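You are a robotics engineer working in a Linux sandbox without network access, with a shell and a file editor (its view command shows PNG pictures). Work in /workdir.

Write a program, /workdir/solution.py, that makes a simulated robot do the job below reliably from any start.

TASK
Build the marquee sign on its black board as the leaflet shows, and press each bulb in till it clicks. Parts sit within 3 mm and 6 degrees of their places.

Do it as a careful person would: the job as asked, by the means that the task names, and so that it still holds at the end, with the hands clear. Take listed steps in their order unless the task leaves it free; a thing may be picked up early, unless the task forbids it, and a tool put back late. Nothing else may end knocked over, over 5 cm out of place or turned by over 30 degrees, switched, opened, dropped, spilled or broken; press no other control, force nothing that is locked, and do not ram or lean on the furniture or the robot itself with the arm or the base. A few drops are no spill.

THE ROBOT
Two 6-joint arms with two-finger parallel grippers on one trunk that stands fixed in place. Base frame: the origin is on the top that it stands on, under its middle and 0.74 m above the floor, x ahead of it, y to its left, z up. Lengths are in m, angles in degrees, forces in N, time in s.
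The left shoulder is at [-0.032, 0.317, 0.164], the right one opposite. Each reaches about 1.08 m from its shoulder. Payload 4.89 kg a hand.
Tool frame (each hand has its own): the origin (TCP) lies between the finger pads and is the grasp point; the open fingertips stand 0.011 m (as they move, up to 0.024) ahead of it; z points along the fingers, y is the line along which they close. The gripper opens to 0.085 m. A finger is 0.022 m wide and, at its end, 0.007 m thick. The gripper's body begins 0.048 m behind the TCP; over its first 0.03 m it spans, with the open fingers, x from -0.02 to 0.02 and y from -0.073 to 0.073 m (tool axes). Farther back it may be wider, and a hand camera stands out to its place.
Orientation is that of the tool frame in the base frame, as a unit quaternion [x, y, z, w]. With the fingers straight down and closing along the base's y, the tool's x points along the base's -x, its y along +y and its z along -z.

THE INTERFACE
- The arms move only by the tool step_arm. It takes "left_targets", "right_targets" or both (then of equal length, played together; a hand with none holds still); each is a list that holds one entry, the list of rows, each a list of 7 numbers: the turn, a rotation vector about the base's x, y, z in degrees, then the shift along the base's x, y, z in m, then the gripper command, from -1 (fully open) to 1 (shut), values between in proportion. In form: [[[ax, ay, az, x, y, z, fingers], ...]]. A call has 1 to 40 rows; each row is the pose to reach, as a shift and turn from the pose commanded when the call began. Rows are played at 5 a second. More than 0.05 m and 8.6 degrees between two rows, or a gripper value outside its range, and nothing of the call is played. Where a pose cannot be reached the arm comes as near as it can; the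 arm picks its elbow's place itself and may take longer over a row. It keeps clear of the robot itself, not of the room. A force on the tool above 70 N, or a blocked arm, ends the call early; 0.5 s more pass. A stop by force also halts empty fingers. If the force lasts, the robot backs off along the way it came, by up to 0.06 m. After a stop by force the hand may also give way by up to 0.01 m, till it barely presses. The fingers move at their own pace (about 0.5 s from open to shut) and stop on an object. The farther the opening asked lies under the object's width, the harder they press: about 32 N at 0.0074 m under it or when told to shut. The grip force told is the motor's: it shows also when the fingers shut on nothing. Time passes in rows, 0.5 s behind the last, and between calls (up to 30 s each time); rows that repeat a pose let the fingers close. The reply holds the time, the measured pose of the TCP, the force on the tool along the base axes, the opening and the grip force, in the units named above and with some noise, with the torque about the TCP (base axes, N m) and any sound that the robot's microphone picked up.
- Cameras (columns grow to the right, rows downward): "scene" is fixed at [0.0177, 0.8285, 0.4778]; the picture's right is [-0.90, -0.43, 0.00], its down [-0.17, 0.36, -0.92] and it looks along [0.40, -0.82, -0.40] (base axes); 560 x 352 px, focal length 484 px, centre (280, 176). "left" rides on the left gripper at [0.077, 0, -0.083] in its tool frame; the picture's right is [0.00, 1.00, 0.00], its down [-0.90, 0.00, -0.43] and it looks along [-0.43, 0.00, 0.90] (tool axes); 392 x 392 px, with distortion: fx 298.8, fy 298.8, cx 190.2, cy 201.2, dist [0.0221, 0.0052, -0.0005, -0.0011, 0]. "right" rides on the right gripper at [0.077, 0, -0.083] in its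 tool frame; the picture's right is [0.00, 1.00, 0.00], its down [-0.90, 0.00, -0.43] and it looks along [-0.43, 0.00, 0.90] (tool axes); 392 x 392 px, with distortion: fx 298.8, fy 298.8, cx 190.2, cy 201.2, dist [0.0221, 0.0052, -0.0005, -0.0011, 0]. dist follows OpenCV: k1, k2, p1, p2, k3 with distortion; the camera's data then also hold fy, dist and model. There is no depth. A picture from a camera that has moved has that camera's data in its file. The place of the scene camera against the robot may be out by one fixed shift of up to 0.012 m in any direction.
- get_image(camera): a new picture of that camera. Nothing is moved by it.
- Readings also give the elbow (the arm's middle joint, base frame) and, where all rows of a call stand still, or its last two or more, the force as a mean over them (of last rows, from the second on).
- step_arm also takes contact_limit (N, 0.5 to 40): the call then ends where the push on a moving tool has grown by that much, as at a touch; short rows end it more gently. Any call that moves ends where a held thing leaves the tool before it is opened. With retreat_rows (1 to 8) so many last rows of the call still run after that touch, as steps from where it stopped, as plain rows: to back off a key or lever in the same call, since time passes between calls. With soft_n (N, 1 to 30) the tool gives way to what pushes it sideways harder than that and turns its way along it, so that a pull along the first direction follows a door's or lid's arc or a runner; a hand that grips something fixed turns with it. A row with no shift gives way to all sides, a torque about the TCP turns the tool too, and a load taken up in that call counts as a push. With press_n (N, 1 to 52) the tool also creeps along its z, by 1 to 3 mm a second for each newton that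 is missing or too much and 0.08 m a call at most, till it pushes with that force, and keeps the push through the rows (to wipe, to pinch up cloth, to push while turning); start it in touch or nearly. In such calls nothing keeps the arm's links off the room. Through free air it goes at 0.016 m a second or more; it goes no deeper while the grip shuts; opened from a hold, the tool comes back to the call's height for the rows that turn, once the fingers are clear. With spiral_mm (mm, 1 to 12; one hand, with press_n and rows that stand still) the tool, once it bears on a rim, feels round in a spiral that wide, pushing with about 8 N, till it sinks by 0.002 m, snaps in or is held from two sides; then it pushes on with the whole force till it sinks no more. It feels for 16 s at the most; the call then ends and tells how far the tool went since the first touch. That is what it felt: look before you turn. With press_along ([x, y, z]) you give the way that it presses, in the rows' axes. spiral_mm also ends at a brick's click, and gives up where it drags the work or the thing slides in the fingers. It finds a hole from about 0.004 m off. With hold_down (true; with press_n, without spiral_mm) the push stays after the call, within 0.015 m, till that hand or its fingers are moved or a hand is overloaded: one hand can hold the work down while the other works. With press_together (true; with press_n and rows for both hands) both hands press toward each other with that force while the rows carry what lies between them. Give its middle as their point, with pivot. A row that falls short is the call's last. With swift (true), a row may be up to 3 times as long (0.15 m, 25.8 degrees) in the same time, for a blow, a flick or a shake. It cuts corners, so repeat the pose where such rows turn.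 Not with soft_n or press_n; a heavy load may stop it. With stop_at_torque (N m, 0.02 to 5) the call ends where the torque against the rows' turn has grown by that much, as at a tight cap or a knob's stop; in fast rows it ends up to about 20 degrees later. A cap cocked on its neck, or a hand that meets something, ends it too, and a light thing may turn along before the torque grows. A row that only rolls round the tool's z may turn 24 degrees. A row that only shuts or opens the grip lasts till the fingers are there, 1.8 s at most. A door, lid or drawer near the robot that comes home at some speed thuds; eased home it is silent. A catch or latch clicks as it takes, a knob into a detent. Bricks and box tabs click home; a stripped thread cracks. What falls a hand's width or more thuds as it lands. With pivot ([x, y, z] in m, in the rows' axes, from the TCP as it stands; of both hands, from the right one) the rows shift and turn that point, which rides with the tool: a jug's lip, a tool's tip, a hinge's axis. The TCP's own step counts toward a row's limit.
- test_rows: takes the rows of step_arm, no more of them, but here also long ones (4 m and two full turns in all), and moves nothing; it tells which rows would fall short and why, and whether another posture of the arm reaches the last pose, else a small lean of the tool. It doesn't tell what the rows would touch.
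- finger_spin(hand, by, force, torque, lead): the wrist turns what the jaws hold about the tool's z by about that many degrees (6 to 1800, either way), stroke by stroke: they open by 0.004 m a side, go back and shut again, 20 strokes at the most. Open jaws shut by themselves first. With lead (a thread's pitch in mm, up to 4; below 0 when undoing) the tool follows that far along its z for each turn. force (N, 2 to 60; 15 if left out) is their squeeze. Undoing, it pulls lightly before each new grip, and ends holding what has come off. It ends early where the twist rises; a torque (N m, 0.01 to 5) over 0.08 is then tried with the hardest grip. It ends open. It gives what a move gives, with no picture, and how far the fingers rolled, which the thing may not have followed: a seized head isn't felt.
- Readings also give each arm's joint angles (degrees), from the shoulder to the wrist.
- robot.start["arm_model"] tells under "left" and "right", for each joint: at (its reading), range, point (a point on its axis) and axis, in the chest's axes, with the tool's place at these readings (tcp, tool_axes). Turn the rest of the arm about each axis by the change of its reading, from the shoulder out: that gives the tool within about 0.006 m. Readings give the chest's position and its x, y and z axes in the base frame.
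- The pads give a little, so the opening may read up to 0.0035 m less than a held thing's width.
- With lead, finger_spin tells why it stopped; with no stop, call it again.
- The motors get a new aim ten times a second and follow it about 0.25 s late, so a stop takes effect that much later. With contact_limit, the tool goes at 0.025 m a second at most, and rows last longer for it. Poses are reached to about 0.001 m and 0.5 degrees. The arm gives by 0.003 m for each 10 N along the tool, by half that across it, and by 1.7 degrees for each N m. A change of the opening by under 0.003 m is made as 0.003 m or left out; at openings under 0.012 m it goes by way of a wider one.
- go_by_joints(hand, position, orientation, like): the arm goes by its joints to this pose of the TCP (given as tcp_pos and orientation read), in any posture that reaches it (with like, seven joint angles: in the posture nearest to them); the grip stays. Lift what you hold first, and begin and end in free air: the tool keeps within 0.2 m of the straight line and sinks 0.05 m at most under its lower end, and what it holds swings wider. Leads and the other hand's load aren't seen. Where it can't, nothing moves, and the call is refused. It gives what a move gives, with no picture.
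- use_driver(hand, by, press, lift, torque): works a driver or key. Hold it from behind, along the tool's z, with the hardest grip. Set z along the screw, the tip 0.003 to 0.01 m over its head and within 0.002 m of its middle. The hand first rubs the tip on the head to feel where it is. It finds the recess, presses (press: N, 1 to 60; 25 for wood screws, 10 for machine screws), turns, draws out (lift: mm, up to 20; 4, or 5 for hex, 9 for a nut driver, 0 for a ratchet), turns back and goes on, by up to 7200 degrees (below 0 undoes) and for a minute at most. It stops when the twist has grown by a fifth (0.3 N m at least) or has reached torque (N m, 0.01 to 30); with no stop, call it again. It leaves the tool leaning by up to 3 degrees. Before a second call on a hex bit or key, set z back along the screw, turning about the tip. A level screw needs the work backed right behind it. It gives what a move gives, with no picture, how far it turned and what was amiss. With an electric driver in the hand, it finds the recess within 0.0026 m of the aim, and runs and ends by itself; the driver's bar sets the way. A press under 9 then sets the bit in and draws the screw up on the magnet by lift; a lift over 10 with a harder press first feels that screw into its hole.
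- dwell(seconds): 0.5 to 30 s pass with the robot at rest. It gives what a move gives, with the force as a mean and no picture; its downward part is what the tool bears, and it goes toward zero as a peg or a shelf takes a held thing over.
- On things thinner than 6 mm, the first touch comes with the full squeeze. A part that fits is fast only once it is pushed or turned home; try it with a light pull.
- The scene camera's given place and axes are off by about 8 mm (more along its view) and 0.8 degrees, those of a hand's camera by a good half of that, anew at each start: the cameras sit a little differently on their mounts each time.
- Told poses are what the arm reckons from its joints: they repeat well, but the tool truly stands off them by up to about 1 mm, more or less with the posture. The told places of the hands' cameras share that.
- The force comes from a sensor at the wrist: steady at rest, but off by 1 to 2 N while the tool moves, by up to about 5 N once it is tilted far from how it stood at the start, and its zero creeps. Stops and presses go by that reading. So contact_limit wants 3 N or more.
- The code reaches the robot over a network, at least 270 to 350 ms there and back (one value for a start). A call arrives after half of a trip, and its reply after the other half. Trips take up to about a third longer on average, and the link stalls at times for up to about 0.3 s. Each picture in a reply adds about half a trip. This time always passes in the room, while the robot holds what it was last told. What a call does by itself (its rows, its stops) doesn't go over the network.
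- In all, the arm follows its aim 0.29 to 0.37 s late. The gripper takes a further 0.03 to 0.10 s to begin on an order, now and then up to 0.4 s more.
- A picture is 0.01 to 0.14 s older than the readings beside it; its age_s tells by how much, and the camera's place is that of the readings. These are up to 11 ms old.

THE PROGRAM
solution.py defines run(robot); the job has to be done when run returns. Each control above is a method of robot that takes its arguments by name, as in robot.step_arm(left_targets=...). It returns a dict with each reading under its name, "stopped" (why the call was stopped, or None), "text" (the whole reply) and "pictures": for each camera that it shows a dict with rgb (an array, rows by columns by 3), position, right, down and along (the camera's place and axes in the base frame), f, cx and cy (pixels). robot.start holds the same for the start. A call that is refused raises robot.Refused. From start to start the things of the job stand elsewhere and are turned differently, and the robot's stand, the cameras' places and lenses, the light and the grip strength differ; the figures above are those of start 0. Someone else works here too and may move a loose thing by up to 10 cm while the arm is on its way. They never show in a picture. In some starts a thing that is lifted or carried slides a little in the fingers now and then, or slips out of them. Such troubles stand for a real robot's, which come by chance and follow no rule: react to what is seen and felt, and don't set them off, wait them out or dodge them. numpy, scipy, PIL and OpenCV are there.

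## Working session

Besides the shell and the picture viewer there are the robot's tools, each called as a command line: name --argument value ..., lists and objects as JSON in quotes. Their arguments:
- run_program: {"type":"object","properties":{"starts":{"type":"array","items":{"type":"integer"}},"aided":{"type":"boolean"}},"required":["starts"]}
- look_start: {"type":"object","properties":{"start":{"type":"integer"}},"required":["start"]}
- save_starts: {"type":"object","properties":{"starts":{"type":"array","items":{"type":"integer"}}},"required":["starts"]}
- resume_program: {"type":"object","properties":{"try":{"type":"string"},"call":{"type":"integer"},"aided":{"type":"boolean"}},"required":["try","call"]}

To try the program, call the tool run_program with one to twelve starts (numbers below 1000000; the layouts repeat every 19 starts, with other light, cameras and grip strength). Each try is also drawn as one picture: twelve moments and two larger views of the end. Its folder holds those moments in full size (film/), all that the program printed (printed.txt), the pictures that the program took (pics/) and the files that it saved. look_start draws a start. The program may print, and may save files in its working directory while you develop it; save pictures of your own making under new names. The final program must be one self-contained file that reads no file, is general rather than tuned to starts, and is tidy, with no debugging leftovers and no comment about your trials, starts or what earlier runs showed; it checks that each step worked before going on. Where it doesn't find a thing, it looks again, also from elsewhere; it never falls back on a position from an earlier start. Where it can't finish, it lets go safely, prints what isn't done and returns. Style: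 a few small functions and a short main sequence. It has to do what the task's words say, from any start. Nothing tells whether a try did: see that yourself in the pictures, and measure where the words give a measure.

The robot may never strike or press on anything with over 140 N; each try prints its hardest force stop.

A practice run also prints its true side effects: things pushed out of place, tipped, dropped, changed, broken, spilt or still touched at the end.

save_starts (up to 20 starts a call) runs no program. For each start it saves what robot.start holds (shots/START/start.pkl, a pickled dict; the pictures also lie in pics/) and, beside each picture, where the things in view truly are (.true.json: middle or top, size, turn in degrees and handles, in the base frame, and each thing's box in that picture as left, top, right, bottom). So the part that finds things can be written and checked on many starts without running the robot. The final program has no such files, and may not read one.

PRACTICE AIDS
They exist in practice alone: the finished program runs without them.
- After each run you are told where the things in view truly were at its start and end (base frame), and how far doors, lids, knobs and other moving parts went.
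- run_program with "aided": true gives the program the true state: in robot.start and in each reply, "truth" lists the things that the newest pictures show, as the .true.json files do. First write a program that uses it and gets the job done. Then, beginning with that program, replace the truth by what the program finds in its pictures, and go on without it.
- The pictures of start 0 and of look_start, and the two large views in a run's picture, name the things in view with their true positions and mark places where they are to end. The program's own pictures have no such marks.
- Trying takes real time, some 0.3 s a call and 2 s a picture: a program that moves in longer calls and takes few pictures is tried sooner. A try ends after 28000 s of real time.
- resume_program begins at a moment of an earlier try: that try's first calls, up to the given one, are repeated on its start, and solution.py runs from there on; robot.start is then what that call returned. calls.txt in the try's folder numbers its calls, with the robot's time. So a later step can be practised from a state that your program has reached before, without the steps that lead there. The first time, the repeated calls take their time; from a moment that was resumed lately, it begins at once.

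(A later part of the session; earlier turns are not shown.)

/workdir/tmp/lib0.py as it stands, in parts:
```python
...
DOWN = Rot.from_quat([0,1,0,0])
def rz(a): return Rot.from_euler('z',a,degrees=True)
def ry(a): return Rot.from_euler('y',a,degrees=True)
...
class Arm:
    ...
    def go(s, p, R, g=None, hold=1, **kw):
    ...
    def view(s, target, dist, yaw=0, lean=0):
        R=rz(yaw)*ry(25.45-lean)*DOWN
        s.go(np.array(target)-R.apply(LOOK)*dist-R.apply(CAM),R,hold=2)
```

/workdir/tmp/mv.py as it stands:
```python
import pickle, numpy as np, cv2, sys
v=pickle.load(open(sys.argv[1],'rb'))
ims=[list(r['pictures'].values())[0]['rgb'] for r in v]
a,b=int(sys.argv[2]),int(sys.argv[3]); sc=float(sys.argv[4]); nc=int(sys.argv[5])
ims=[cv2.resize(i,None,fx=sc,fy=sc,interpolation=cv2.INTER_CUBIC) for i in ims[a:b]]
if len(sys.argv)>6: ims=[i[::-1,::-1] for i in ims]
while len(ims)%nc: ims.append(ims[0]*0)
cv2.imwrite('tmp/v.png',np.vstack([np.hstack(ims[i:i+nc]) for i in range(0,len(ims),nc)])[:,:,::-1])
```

View /workdir/tmp/v1.png

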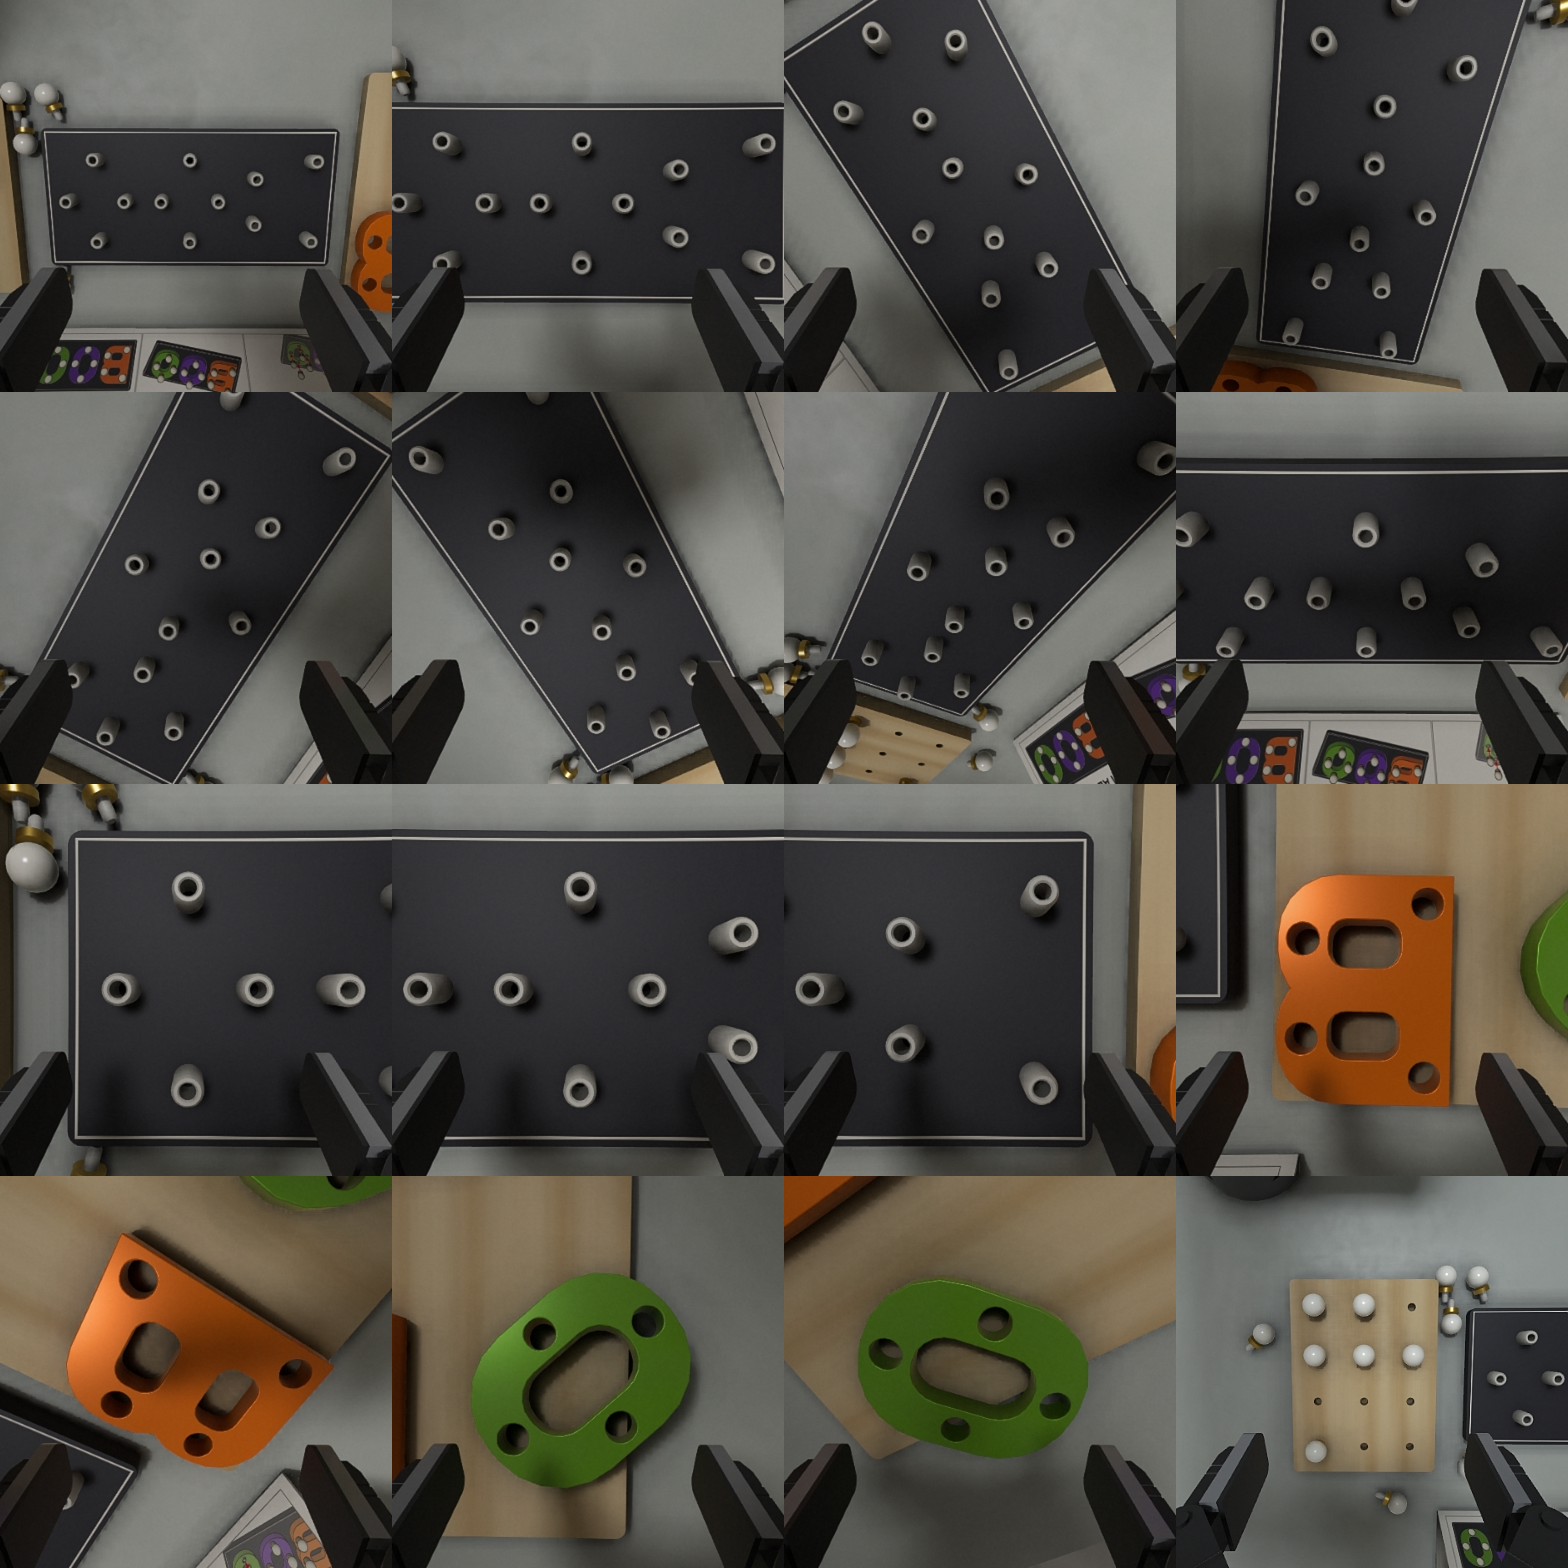

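View /workdir/tmp/v.png

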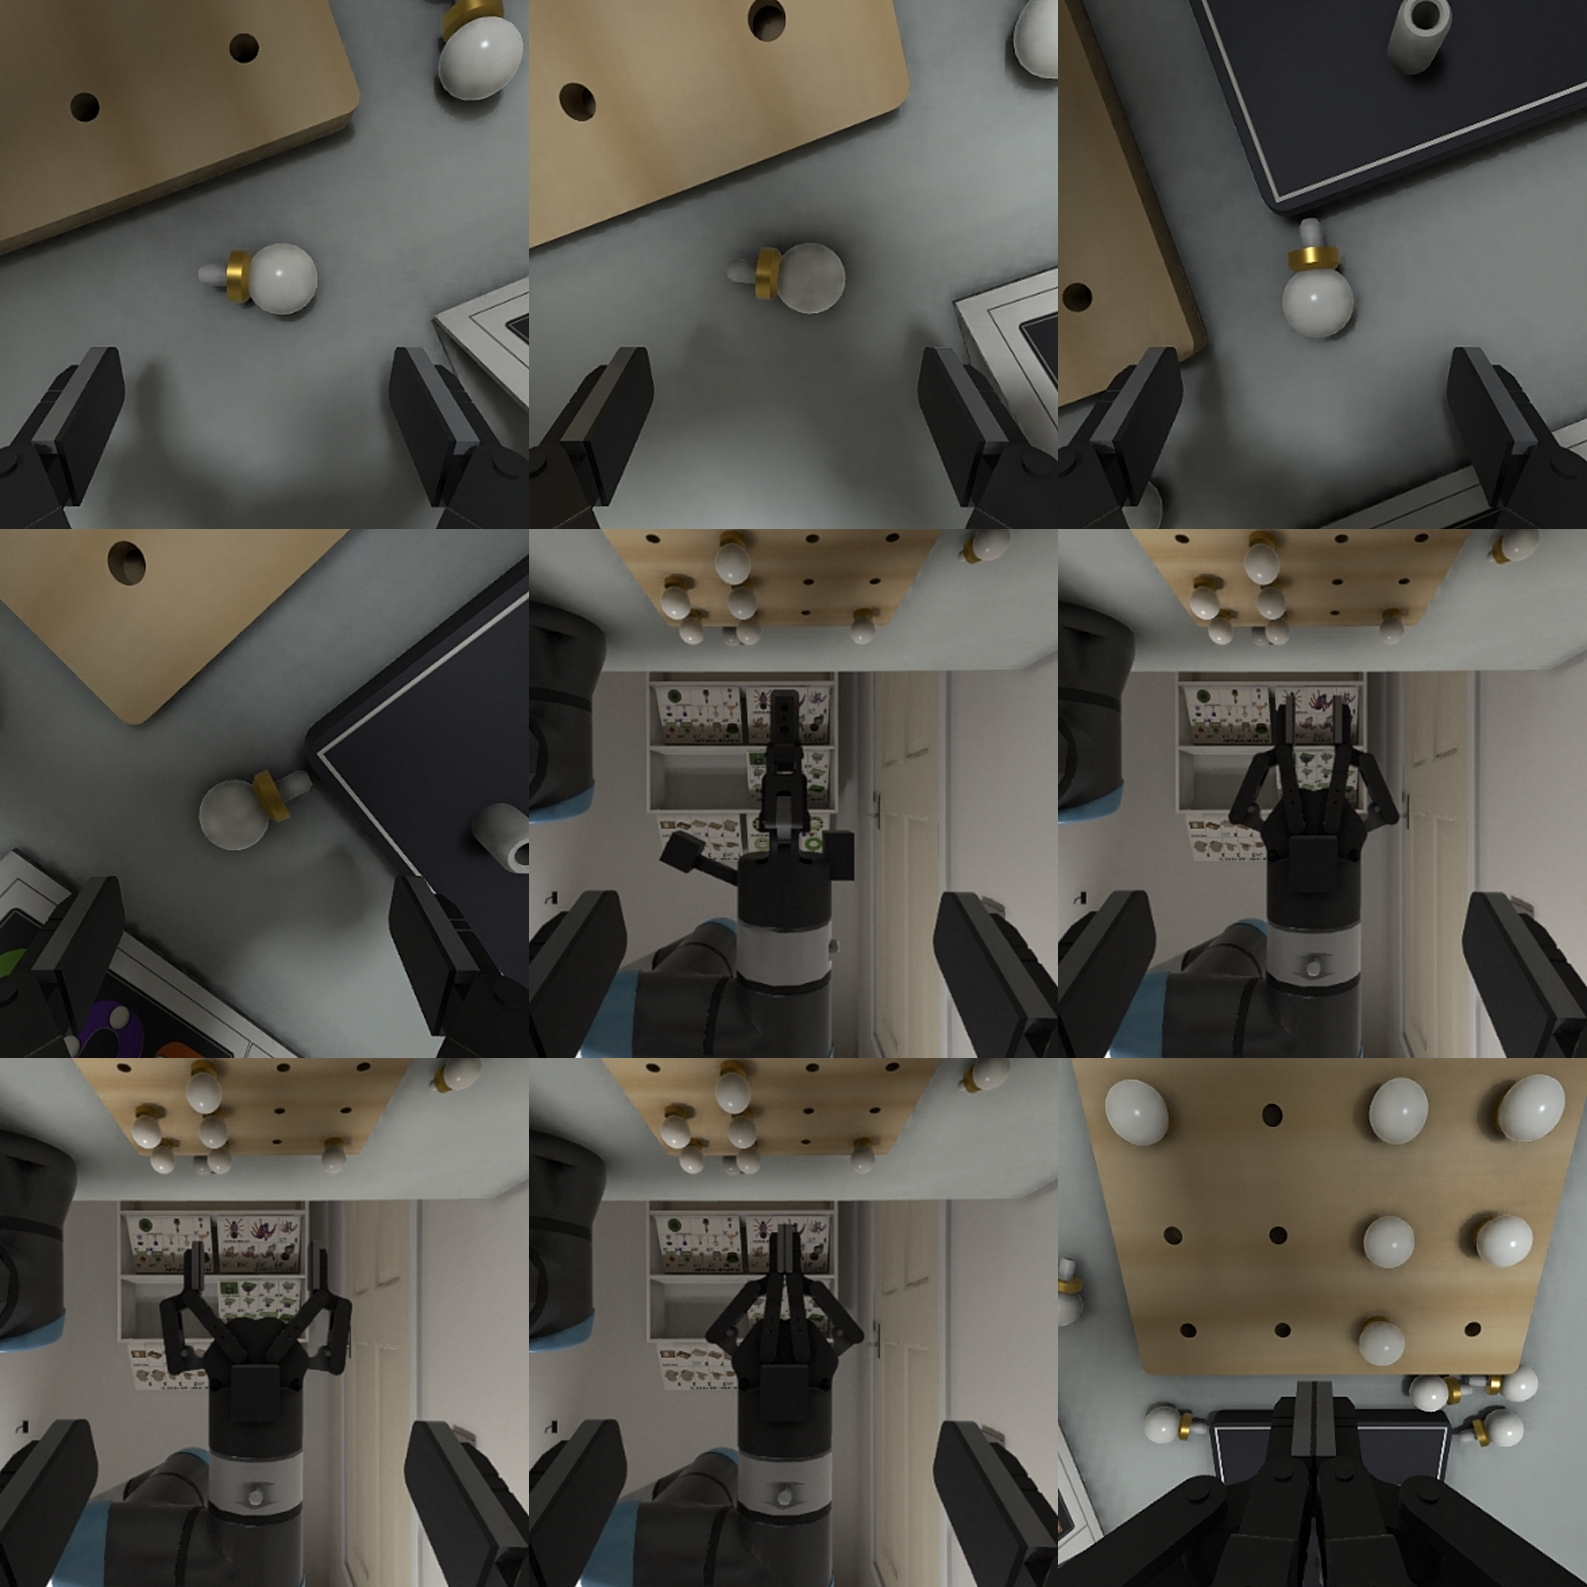

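```bash
cd /workdir; cat > tmp/meas.py <<'E'
import pickle, numpy as np, cv2
from scipy.spatial.transform import Rotation as Rot
from scipy.optimize import least_squares
from scipy.ndimage import map_coordinates, gaussian_filter
V=pickle.load(open('runs/003_start11/views.pkl','rb'))
class View:
    def __init__(s,rep,cal=np.zeros(6)):
        s.side,p=list(rep['pictures'].items())[0]; s.pic=p
        s.rgb=p['rgb'].astype(np.float32); s.A0=np.array([p['right'],p['down'],p['along']]).T; s.p0=p['position']
        s.K=np.array([[p['f'],0,p['cx']],[0,p['fy'],p['cy']],[0,0,1]]); s.d=np.array(p['dist']); s.set(cal)
        s.tp=np.array(rep[s.side+'_tcp_pos']); s.tR=Rot.from_quat(rep[s.side+'_orientation']).as_matrix()
    def set(s,cal):
        s.A=s.A0@Rot.from_rotvec(cal[3:]).as_matrix(); s.p=s.p0+s.A0@cal[:3]
    def proj(s,P):
        q=(np.asarray(P)-s.p)@s.A; x=q[...,0]/q[...,2]; y=q[...,1]/q[...,2]; r=x*x+y*y; k1,k2,p1,p2,k3=s.d
        g=1+k1*r+k2*r*r
        return np.stack([s.K[0,0]*(x*g+2*p1*x*y+p2*(r+2*x*x))+s.K[0,2], s.K[1,1]*(y*g+p1*(r+2*y*y)+2*p2*x*y)+s.K[1,2]],-1)
    def plane(s,c,half,res,z,yaw=0):
        g=np.arange(-half,half+res/2,res); X,Y=np.meshgrid(g,-g); a=np.radians(yaw)
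        P=np.stack([c[0]+X*np.cos(a)-Y*np.sin(a),c[1]+X*np.sin(a)+Y*np.cos(a),X*0+z],-1); uv=s.proj(P).astype(np.float32)
        return cv2.remap(s.rgb,uv[...,0],uv[...,1],cv2.INTER_CUBIC)
if __name__=='__main__':
    for i in (0,1,2,3,16,17):
        v=View(V[i]); print(v.side, (v.p0-v.tp)@v.tR, v.K[:2].ravel(), v.d)
    posts=np.array([(-0.1405,0.049),(-0.1405,-0.049),(-0.0735,0.027),(-0.0735,-0.027),(-0.0335,0),(0,0.049),(0,-0.049),(0.0335,0),(0.0735,0),(0.107,0.049),(0.107,-0.049),(0.1405,0)])
    def world(posts,b,z):
        c,s_=np.cos(b[2]),np.sin(b[2]); return np.c_[b[0]+posts[:,0]*c-posts[:,1]*s_,b[1]+posts[:,0]*s_+posts[:,1]*c,np.full(len(posts),z)]
    g=np.arange(-20,21)*0.0005; r=np.hypot(*np.meshgrid(g,g)); T=np.where(r<0.0037,-1.,np.where(r<0.0065,0.5,0)).astype(np.float32)
    T=cv2.GaussianBlur(T,(0,0),1)
    obs=[]
    for i in list(range(11))+[16,17,18]:
        v=View(V[i])
        for k,P in enumerate(world(posts,(0.35,0.02,-np.pi/2),0.037)):
            uv=v.proj(P)
            if uv.min()<20 or uv.max()>372: continue
            im=v.plane(P,0.022,0.0005,0.037).mean(2)
            m=cv2.matchTemplate(im,T,cv2.TM_CCOEFF_NORMED); y,x=np.unravel_index(m.argmax(),m.shape)
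            if m.max()<0.55: continue
            Q=P+[(x-24)*0.0005,-(y-24)*0.0005,0]
            for it in range(3):
                a=np.linspace(0,2*np.pi,32,endpoint=False); n=np.c_[np.cos(a),np.sin(a),0*a]; rr=np.arange(0.002,0.0058,0.0001)
                uv=v.proj(Q+n[:,None]*rr[None,:,None]); pr=map_coordinates(v.rgb.mean(2),[uv[...,1],uv[...,0]],order=3)
                e=rr[np.gradient(pr,axis=1).argmax(1)]; sol=np.linalg.lstsq(np.c_[n[:,:2],np.ones(32)],e,rcond=None)[0]; Q=Q+[sol[0],sol[1],0]
            if np.std(np.c_[n[:,:2],np.ones(32)]@sol-e)<0.0004: obs.append((i,k,v.proj(Q),sol[2]))
    print(len(obs),'inner r',np.median([o[3] for o in obs]))
    vs={i:View(V[i]) for i in set(o[0] for o in obs)}
    def res(x):
        for v in vs.values(): v.set(x[:6] if v.side=='left' else x[6:12])
        P=np.c_[x[13:].reshape(-1,2),np.full(12,x[12])]
        return np.concatenate([vs[i].proj(P[k])-uv for i,k,uv,_ in obs])
    x0=np.r_[np.zeros(12),0.037,world(posts,(0.35,0.02,-np.pi/2),0)[:,:2].ravel()]
    s=least_squares(res,x0,x_scale=0.001,loss='soft_l1',f_scale=0.3)
    np.set_printoptions(precision=2,suppress=True,linewidth=150)
    print('cal',s.x[:6]*1e3,s.x[6:12]*1e3,'z',s.x[12]); r=res(s.x).reshape(-1,2); print('rms',r.std())
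    for i in vs: m=[o[0]==i for o in obs]; print(i,sum(m),r[m].mean(0),r[m].std(0))
    P=s.x[13:].reshape(-1,2); c=(P[5]+P[6])/2; print(c); print(np.c_[-(P-c)[:,1],(P-c)[:,0]]*1e3)
    np.save('tmp/cal11.npy',s.x)
E
python3 tmp/meas.py
```

```text
Traceback (most recent call last):
  File "/workdir/tmp/meas.py", line 24, in <module>
    v=View(V[i]); print(v.side, (v.p0-v.tp)@v.tR, v.K[:2].ravel(), v.d)
  File "/workdir/tmp/meas.py", line 11, in __init__
    s.tp=np.array(rep[s.side+'_tcp_pos']); s.tR=Rot.from_quat(rep[s.side+'_orientation']).as_matrix()
                  ~~~^^^^^^^^^^^^^^^^^^^
KeyError: 'left_tcp_pos'
```

```bash
cd /workdir; python3 - <<'E'
import pickle
V=pickle.load(open('runs/003_start11/views.pkl','rb'))
print({k:v for k,v in V[0].items() if k!='pictures'})
import numpy as np
from scipy.spatial.transform import Rotation as Rot
np.set_printoptions(precision=4,suppress=True,linewidth=150)
for s in range(0,19,3):
    d=pickle.load(open(f'shots/{s}/start.pkl','rb'))
    for side in ('left','right'):
        p=d['pictures'][side]; R=Rot.from_quat(d[side+'_orientation']).as_matrix()
        print(s,side,(p['position']-d[side+'_tcp_pos'])@R,p['along']@R,p['right']@R,p['f'],p['cx'],p['cy'],p['dist'])
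E
sed -i '/s.tp=np.array/d; s/(v.p0-v.tp)@v.tR, //' tmp/meas.py; python3 tmp/meas.py
```

```text
{'stopped': None, 'text': 'taken', 'taken': ''}
0 left [ 0.0772  0.0002 -0.0826] [-0.4294 -0.001   0.9031] [-0.001   1.      0.0007] 298.8 190.2 201.2 [ 0.0221  0.0052 -0.0005 -0.0011  0.    ]
0 right [ 0.0774 -0.0008 -0.082 ] [-0.4298 -0.001   0.9029] [-0.0009  1.      0.0007] 298.8 190.2 201.2 [ 0.0221  0.0052 -0.0005 -0.0011  0.    ]
3 left [ 0.0774 -0.0001 -0.0829] [-0.4306 -0.0003  0.9025] [-0.0001  1.      0.0003] 298.8 190.2 201.2 [ 0.0221  0.0052 -0.0005 -0.0011  0.    ]
3 right [ 0.0761 -0.0001 -0.0821] [-0.43   -0.0005  0.9028] [-0.0001  1.      0.0005] 298.8 190.2 201.2 [ 0.0221  0.0052 -0.0005 -0.0011  0.    ]
6 left [ 0.0769 -0.0005 -0.0831] [-0.4305  0.0015  0.9026] [ 0.0015  1.     -0.001 ] 298.8 190.2 201.2 [ 0.0221  0.0052 -0.0005 -0.0011  0.    ]
6 right [ 0.0765  0.0002 -0.0822] [-0.4315  0.0001  0.9021] [-0.      1.     -0.0002] 298.8 190.2 201.2 [ 0.0221  0.0052 -0.0005 -0.0011  0.    ]
9 left [ 0.0772  0.     -0.0828] [-0.4296 -0.0004  0.903 ] [0.0009 1.     0.0009] 298.8 190.2 201.2 [ 0.0221  0.0052 -0.0005 -0.0011  0.    ]
9 right [ 0.0768 -0.0012 -0.0822] [-0.4301 -0.0007  0.9028] [-0.0009  1.      0.0003] 298.8 190.2 201.2 [ 0.0221  0.0052 -0.0005 -0.0011  0.    ]
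12 left [ 0.0772  0.0001 -0.0827] [-0.4301  0.0001  0.9028] [-0.0009  1.     -0.0006] 298.8 190.2 201.2 [ 0.0221  0.0052 -0.0005 -0.0011  0.    ]
12 right [ 0.0766 -0.0008 -0.0824] [-0.4298 -0.0004  0.9029] [-0.0013  1.     -0.0002] 298.8 190.2 201.2 [ 0.0221  0.0052 -0.0005 -0.0011  0.    ]
15 left [ 0.0769 -0.0001 -0.0827] [-0.4291 -0.0013  0.9033] [-0.0019  1.      0.0005] 298.8 190.2 201.2 [ 0.0221  0.0052 -0.0005 -0.0011  0.    ]
15 right [ 0.076   0.0005 -0.0823] [-0.4297  0.      0.903 ] [-0.0011  1.     -0.0005] 298.8 190.2 201.2 [ 0.0221  0.0052 -0.0005 -0.0011  0.    ]
18 left [ 0.0766  0.0002 -0.0826] [-0.4308  0.0009  0.9025] [ 0.      1.     -0.0011] 298.8 190.2 201.2 [ 0.0221  0.0052 -0.0005 -0.0011  0.    ]
18 right [ 0.0773 -0.0004 -0.0824] [-0.43    0.0014  0.9029] [-0.0002  1.     -0.0017] 298.8 190.2 201.2 [ 0.0221  0.0052 -0.0005 -0.0011  0.    ]
left [298.8   0.  190.2   0.  298.8 201.2] [ 0.0221  0.0052 -0.0005 -0.0011  0.    ]
left [298.8   0.  190.2   0.  298.8 201.2] [ 0.0221  0.0052 -0.0005 -0.0011  0.    ]
left [298.8   0.  190.2   0.  298.8 201.2] [ 0.0221  0.0052 -0.0005 -0.0011  0.    ]
left [298.8   0.  190.2   0.  298.8 201.2] [ 0.0221  0.0052 -0.0005 -0.0011  0.    ]
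right [298.8   0.  190.2   0.  298.8 201.2] [ 0.0221  0.0052 -0.0005 -0.0011  0.    ]
right [298.8   0.  190.2   0.  298.8 201.2] [ 0.0221  0.0052 -0.0005 -0.0011  0.    ]
114 inner r 0.004256249999999995
cal [ 2.72 -2.75  8.69 -3.6  -8.63 -1.74] [  1.87  -1.41  -9.5   -2.2  -10.05   0.88] z 0.03581896038872433
rms 0.2417964393185974
0 9 [ 0.01 -0.08] [0.11 0.06]
1 9 [ 0.08 -0.04] [0.09 0.16]
2 8 [0.4  0.03] [0.08 0.14]
3 8 [-0.06  0.19] [0.13 0.06]
4 9 [0.1  0.11] [0.11 0.07]
5 10 [-0.12 -0.18] [0.1  0.16]
6 10 [-0.24 -0.02] [0.22 0.12]
7 5 [-0.16 -0.04] [0.22 0.1 ]
8 3 [-0.05  0.06] [0.15 0.11]
9 5 [ 0.21 -0.02] [0.3  0.12]
10 4 [-0.05  0.05] [0.27 0.17]
16 11 [ 0.02 -0.05] [0.09 0.07]
17 11 [-0.32 -0.33] [0.17 0.16]
18 12 [0.23 0.45] [0.13 0.17]
[0.35 0.02]
[[-143.66   46.36]
 [-143.22  -47.03]
 [ -76.47   26.94]
 [ -76.3   -27.03]
 [ -33.5     0.06]
 [  -0.12   48.46]
 [   0.12  -48.46]
 [  33.52    0.05]
 [  76.37    0.09]
 [ 109.72   48.49]
 [ 110.01  -48.37]
 [ 143.22    0.15]]
```

```bash
cd /workdir; cat > tmp/m2.py <<'E'
import sys; sys.path.insert(0,'tmp')
from meas import *
x=np.load('tmp/cal11.npy')
def vw(i):
    v=View(V[i]); v.set(x[:6] if v.side=='left' else x[6:12]); return v
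def grid(im,half,res,step=0.01):
    im=np.clip(im*1.4,0,255).astype(np.uint8).copy(); n=im.shape[0]
    for k in np.arange(-int(half/step),int(half/step)+1):
        for j in np.arange(-int(half/step),int(half/step)+1):
            cv2.circle(im,(int(round((half+k*step)/res)),int(round((half+j*step)/res))),1 if (k or j) else 3,(0,255,255),-1)
    return im
a=grid(vw(11).plane((0.426,0.275),0.07,0.0002,0.03,-91),0.07,0.0002)
b=grid(vw(13).plane((0.402,0.427),0.07,0.0002,0.03,-139),0.07,0.0002)
c=grid(vw(19).plane((0.513,-0.249),0.028,0.00008,0.011,157),0.028,0.00008,0.005)
d=grid(vw(9).plane((0.35,0.0965),0.028,0.00008,0.036,0),0.028,0.00008,0.005)
cv2.imwrite('tmp/v.png',np.vstack([np.hstack([a,b]),np.hstack([c,d])])[:,:,::-1])
# gripper in the plane y=-0.25
ims=[]
for i in (23,24,25):
    v=vw(i); g=np.arange(-0.11,0.11,0.0004); X,Z=np.meshgrid(g,-g)
    uv=v.proj(np.stack([0.36+X,-0.25+0*X,0.15+0.07+Z],-1)).astype(np.float32)
    ims.append(grid(cv2.remap(v.rgb,uv[...,0],uv[...,1],cv2.INTER_CUBIC)*2,0.11,0.0004))
cv2.imwrite('tmp/v1.png',np.hstack(ims)[:,:,::-1])
E
python3 tmp/m2.py
```

```text
(no output)
```

View /workdir/tmp/v.png

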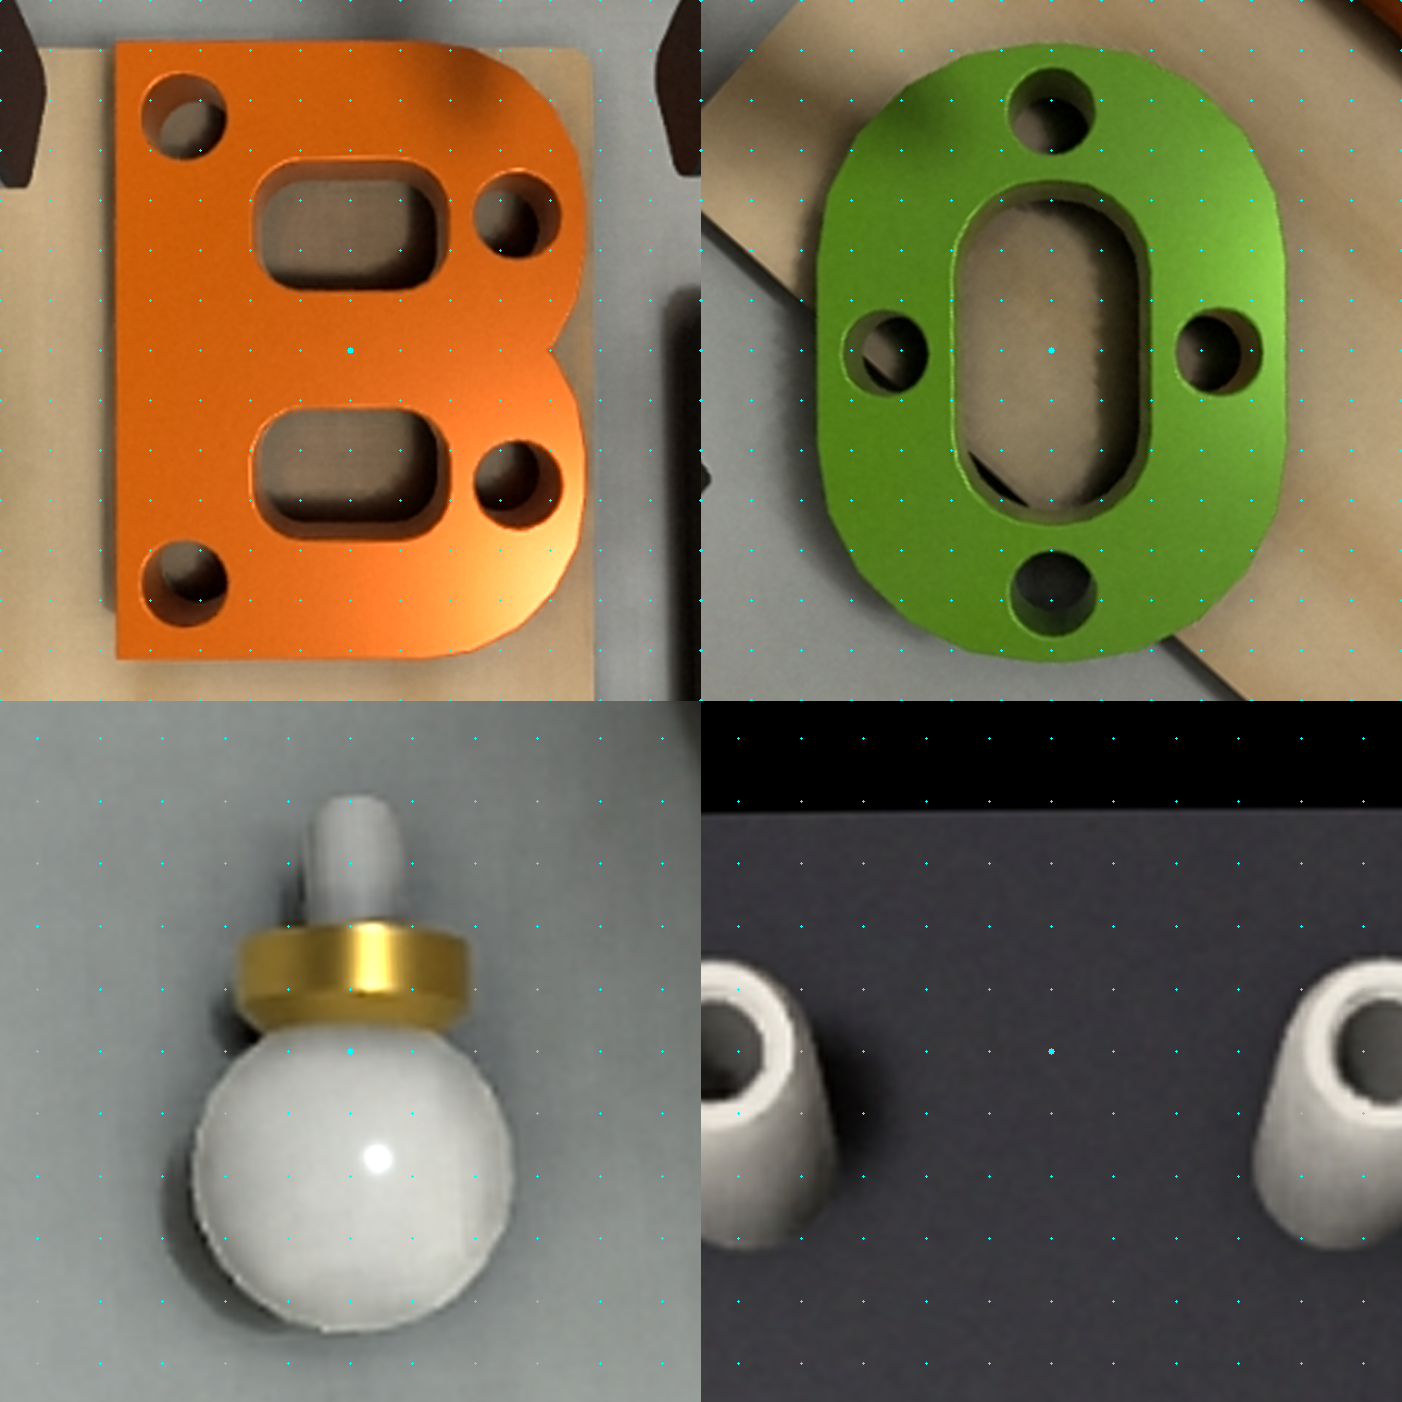

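View /workdir/tmp/v1.png

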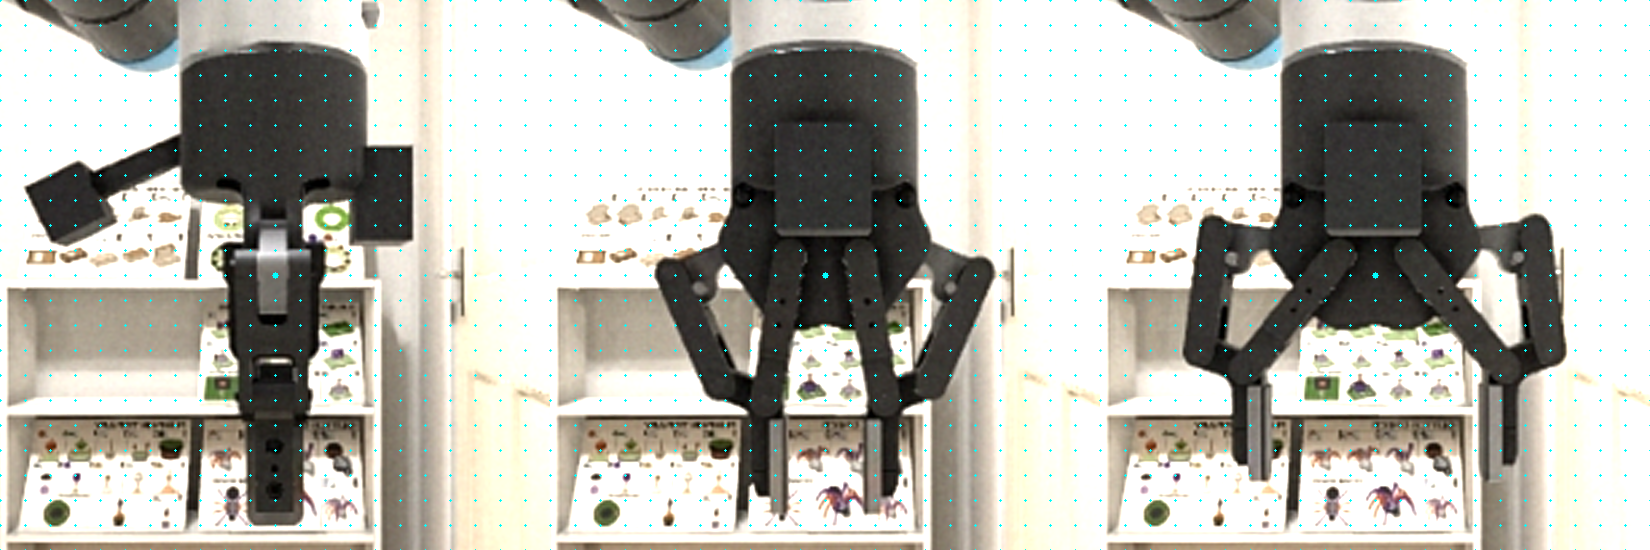

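```bash
cd /workdir; cat tmp/lib0.py > solution.py; cat >> solution.py <<'E'
def G(w): return 1-2*w/0.085
def run(robot):
    L=Arm(robot,'left'); R=Arm(robot,'right')
    out=[]
    def snap(side='right'):
        rep=robot.get_image(camera=side); out.append(rep)
        p=rep['pictures'][side]; A=np.array([p['right'],p['down'],p['along']]).T
        print('   mount',np.round((p['position']-R.rep['right_tcp_pos'])@A,4))
    def say(tag,rep=None):
        rep=rep or R.rep
        print(tag,rep['time'],rep['right_tcp_pos'],rep['right_contact_force'],rep['right_finger_gap'],rep['right_grip_force'],rep['stopped'],[l for l in rep['text'].split('\n') if not l.startswith(('left','right','chest','time'))],[k for k in rep if not k.startswith(('left','right','chest','time','text','stopped','pictures','truth'))])
    def sync(rep):
        R.p=np.array(rep['right_tcp_pos']); R.R=Rot.from_quat(rep['right_orientation']); R.rep=rep
    Z=np.array([0,0,1.]); S=np.array([0,0,0.015])
    L.go([0.56,0,0.38],DOWN); L.go([0.45,0.45,0.35],DOWN)
    def insert(post,Rt,S):
        p=np.array([*post,0.037+0.0303])-Rt.apply(S)
        R.go(p+Z*0.08,Rt); R.go(p+Z*0.008,Rt); snap(); say('hover')
        R.go(p-Z*0.012,Rt,contact_limit=4); say('touch'); snap()
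        rep=robot.step_arm(right_targets=[[[0,0,0,0,0,0,1]]*5],press_n=30,spiral_mm=4,press_along=[0,0,-1]); sync(rep); say('spiral'); snap()
        print('expected seated z',p[2]-0.011)
        R.go(R.p,R.R,g=G(0.036),hold=3); say('open'); R.go(R.p+Z*0.06,R.R); snap()
    # upright
    b=np.array([0.322,-0.226,0.036])
    R.go(b+Z*0.12,DOWN,g=G(0.04)); R.go(b-DOWN.apply(S),DOWN); R.go(R.p,R.R,g=1,hold=4); say('grip'); R.go(R.p+Z*0.1,R.R); say('lift')
    insert((0.35+0.0485,0.02),DOWN,S)
    # lying: stage
    b=np.array([0.5168,-0.2401,0.0128]); Rt=rz(247-180)*DOWN
    R.go(b+Z*0.15,Rt,g=G(0.04)); R.go(b-Rt.apply(S)+Z*0.05,Rt); snap(); R.go(b-Rt.apply(S),Rt,contact_limit=6); say('down'); R.go(R.p,R.R,g=1,hold=4); say('grip'); R.go(R.p+Z*0.08,R.R); snap()
    b=np.array([0.409,-0.255,0.0128+0.018]); Rt=rz(90)*DOWN
    R.go(b+Z*0.06,Rt); R.go(b-Rt.apply(S)+Z*0.005,Rt); R.go(b-Rt.apply(S)-Z*0.003,Rt,contact_limit=4); say('set'); snap(); R.go(R.p,R.R,g=G(0.04),hold=3); snap(); R.go(R.p+Z*0.06,R.R); snap()
    S=np.array([-0.003,0,0.0165]); Rt=rz(90)*ry(50)*DOWN
    R.go(b-Rt.apply(S)+Z*0.05,Rt); snap(); R.go(b-Rt.apply(S),Rt,contact_limit=6); say('down'); snap(); R.go(R.p,R.R,g=1,hold=4); say('grip'); R.go(R.p+Z*0.1,R.R); snap()
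    insert((0.35,0.02-0.1435),rz(90)*ry(-32)*DOWN,S)
    R.view([0.35,-0.05,0.03],0.25,0,25); snap()
    pickle.dump(out,open('views.pkl','wb'))
E
```

```text
(no output)
```

run_program --starts '[11]'

```text
start 11: the program ran to its end; ended at 83 s after 50 calls; force stops 0; side effects: none; picture: runs/004_start11/film.png
truly, at the start (base frame, m): marquee board middle [0.35, 0.02, 0.019], turned -90.0 degrees; marquee letter middle [0.426, 0.275, 0.021], turned -91.0 degrees; marquee letter middle [0.221, 0.348, 0.021], turned 8.0 degrees; marquee letter middle [0.402, 0.427, 0.021], turned -139.0 degrees; globe bulb middle [0.236, -0.142, 0.011], turned -66.0 degrees; globe bulb middle [0.264, -0.284, 0.027], turned -90.0 degrees; globe bulb middle [0.264, -0.342, 0.027], turned -90.0 degrees; globe bulb middle [0.322, -0.226, 0.027], turned -90.0 degrees; globe bulb middle [0.322, -0.284, 0.027], turned -90.0 degrees; globe bulb middle [0.322, -0.342, 0.027], turned -90.0 degrees; globe bulb middle [0.275, -0.176, 0.011], turned 84.0 degrees; globe bulb middle [0.513, -0.249, 0.011], turned 157.0 degrees; globe bulb middle [0.302, -0.415, 0.011], turned -139.0 degrees; globe bulb middle [0.46, -0.147, 0.011], turned 76.0 degrees; globe bulb middle [0.236, -0.184, 0.011], turned -89.0 degrees; globe bulb middle [0.438, -0.342, 0.027], turned -90.0 degrees
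truly, at the end (base frame, m): marquee board middle [0.35, 0.02, 0.019], turned -90.0 degrees; marquee letter middle [0.426, 0.275, 0.021], turned -91.0 degrees; marquee letter middle [0.221, 0.348, 0.021], turned 8.0 degrees; marquee letter middle [0.402, 0.427, 0.021], turned -139.0 degrees; globe bulb middle [0.236, -0.142, 0.011], turned -66.0 degrees; globe bulb middle [0.264, -0.284, 0.027], turned -90.0 degrees; globe bulb middle [0.264, -0.342, 0.027], turned -90.0 degrees; globe bulb middle [0.398, 0.02, 0.046], turned -90.0 degrees; globe bulb middle [0.322, -0.284, 0.027], turned -90.0 degrees; globe bulb middle [0.275, -0.176, 0.011], turned 84.0 degrees; globe bulb middle [0.35, -0.124, 0.046], turned -180.0 degrees; globe bulb middle [0.46, -0.147, 0.011], turned 76.0 degrees; globe bulb middle [0.236, -0.184, 0.011], turned -89.0 degrees; marquee fittings board middle [0.351, -0.284, 0.009], turned -90.0 degrees; marquee leaflet middle [0.626, 0.024, 0.133], turned -90.0 degrees; marquee parts board middle [0.35, 0.339, 0.006], turned -91.0 degrees
the tool got ["stopped in row 2 (right hand): the force on the tool changed by as much as was asked; the commanded pose now lies on the row's line, as far along as the tool got"]
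set 46.2 [0.4093, -0.2547, 0.0446] [0.3, 0.5, 1.6] 0.0252 43.2 stopped in row 2 (right hand): the force on the tool changed by as much as was asked; the commanded pose now lies on the row's line, as far along as the tool got ["stopped in row 2 (right hand): the force on the tool changed by as much as was asked; the commanded pose now lies on the row's line, as far along as the tool got"] []
   mount [ 0.0006 -0.0336 -0.1072]
   mount [ 0.0005 -0.0336 -0.1072]
   mount [ 0.0006 -0.0339 -0.1075]
   mount [ 0.0004 -0.0333 -0.1077]
down 57.6 [0.4088, -0.2442, 0.0435] [-0.4, -0.5, 0.7] 0.0409 0.2 None [] []
   mount [ 0.0002 -0.033  -0.1076]
grip 60.2 [0.4087, -0.2442, 0.0435] [-0.5, -0.4, 0.8] 0.0252 43.6 None [] []
   mount [ 0.0007 -0.033  -0.1077]
   mount [ 0.0008 -0.0339 -0.1074]
hover 67.4 [0.3495, -0.1352, 0.0878] [0.3, 1.1, 0.3] 0.0252 43.9 None [] []
short 0.0122 stopped in row 1 (right hand): the force on the tool changed by as much as was asked; the commanded pose now lies on the row's line, as far along as the tool got ["stopped in row 1 (right hand): the force on the tool changed by as much as was asked; the commanded pose now lies on the row's line, as far along as the tool got"]
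touch 69.5 [0.3502, -0.1352, 0.0799] [0.9, 0.9, 0.0] 0.0252 44.4 stopped in row 1 (right hand): the force on the tool changed by as much as was asked; the commanded pose now lies on the row's line, as far along as the tool got ["stopped in row 1 (right hand): the force on the tool changed by as much as was asked; the commanded pose now lies on the row's line, as far along as the tool got"] []
   mount [ 0.001  -0.0339 -0.1075]
spiral 74.3 [0.3504, -0.1356, 0.0686] [0.7, 1.9, 1.3] 0.0252 43.6 stopped in row 5 (right hand): it sank and bears again, or is held from two sides; the commanded pose is now the measured one ['the right tool went since the first touch: [0.0003, -0.0004, -0.0087]', 'heard: snap', 'stopped in row 5 (right hand): it sank and bears again, or is held from two sides; the commanded pose is now the measured one'] ['the right tool went since the first touch', 'heard']
   mount [ 0.0008 -0.0341 -0.1073]
expected seated z 0.06870303579388141
open 76.8 [0.3504, -0.1359, 0.0684] [1.1, 0.8, 0.1] 0.036 0.0 None [] []
   mount [ 0.0006 -0.0342 -0.1074]
   mount [ 0.0005 -0.0346 -0.1074]
```

```bash
cd /workdir; head -24 runs/004_start11/printed.txt | cut -c1-100 | grep -v short; grep spiral runs/004_start11/printed.txt | head -1 | cut -c100-500;  python3 tmp/mv.py runs/004_start11/views.pkl 0 17 0.85 5
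```

```text
grip 11.5 [0.3209, -0.2258, 0.0517] [0.2, 0.8, 1.0] 0.0252 43.7 None [] []
lift 13.2 [0.3215, -0.2259, 0.1512] [0.2, 0.3, -0.1] 0.0252 43.6 None [] []
   mount [ 0.0009 -0.0342 -0.1081]
hover 17.2 [0.398, 0.0196, 0.09] [0.4, 0.7, 0.4] 0.0252 43.6 None [] []
touch 19.4 [0.3979, 0.02, 0.0806] [-0.7, 0.3, 0.3] 0.0252 43.6 stopped in row 1 (right hand): the fo
   mount [ 0.0006 -0.0344 -0.1079]
spiral 23.8 [0.3976, 0.0201, 0.0704] [-1.1, 0.0, 1.5] 0.0252 43.7 stopped in row 5 (right hand): it 
   mount [ 0.0006 -0.0343 -0.1079]
expected seated z 0.0713
open 26.2 [0.3977, 0.0201, 0.0704] [-0.1, -0.1, 0.7] 0.0357 0.1 None [] []
   mount [ 0.0004 -0.0344 -0.1077]
   mount [ 0.0007 -0.0338 -0.1073]
down 36.9 [0.5173, -0.2399, 0.0269] [-0.1, 0.7, 0.6] 0.0395 0.1 None [] []
grip 39.1 [0.5173, -0.2399, 0.027] [0.2, 0.7, 0.5] 0.0252 43.6 None [] []
   mount [ 0.001  -0.0338 -0.1076]
set 46.2 [0.4093, -0.2547, 0.0446] [0.3, 0.5, 1.6] 0.0252 43.2 stopped in row 2 (right hand): the fo
   mount [ 0.0006 -0.0336 -0.1072]
   mount [ 0.0005 -0.0336 -0.1072]
   mount [ 0.0006 -0.0339 -0.1075]
   mount [ 0.0004 -0.0333 -0.1077]
down 57.6 [0.4088, -0.2442, 0.0435] [-0.4, -0.5, 0.7] 0.0409 0.2 None [] []
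   mount [ 0.0002 -0.033  -0.1076]
 sank and bears again, or is held from two sides; the commanded pose is now the measured one ['the right tool went since the first touch: [-0.0001, 0.0001, -0.0078]', 'heard: snap', 'stopped in row 5 (right hand): it sank and bears again, or is held from two sides; the commanded pose is now the measured one'] ['the right tool went since the first touch', 'heard']
```

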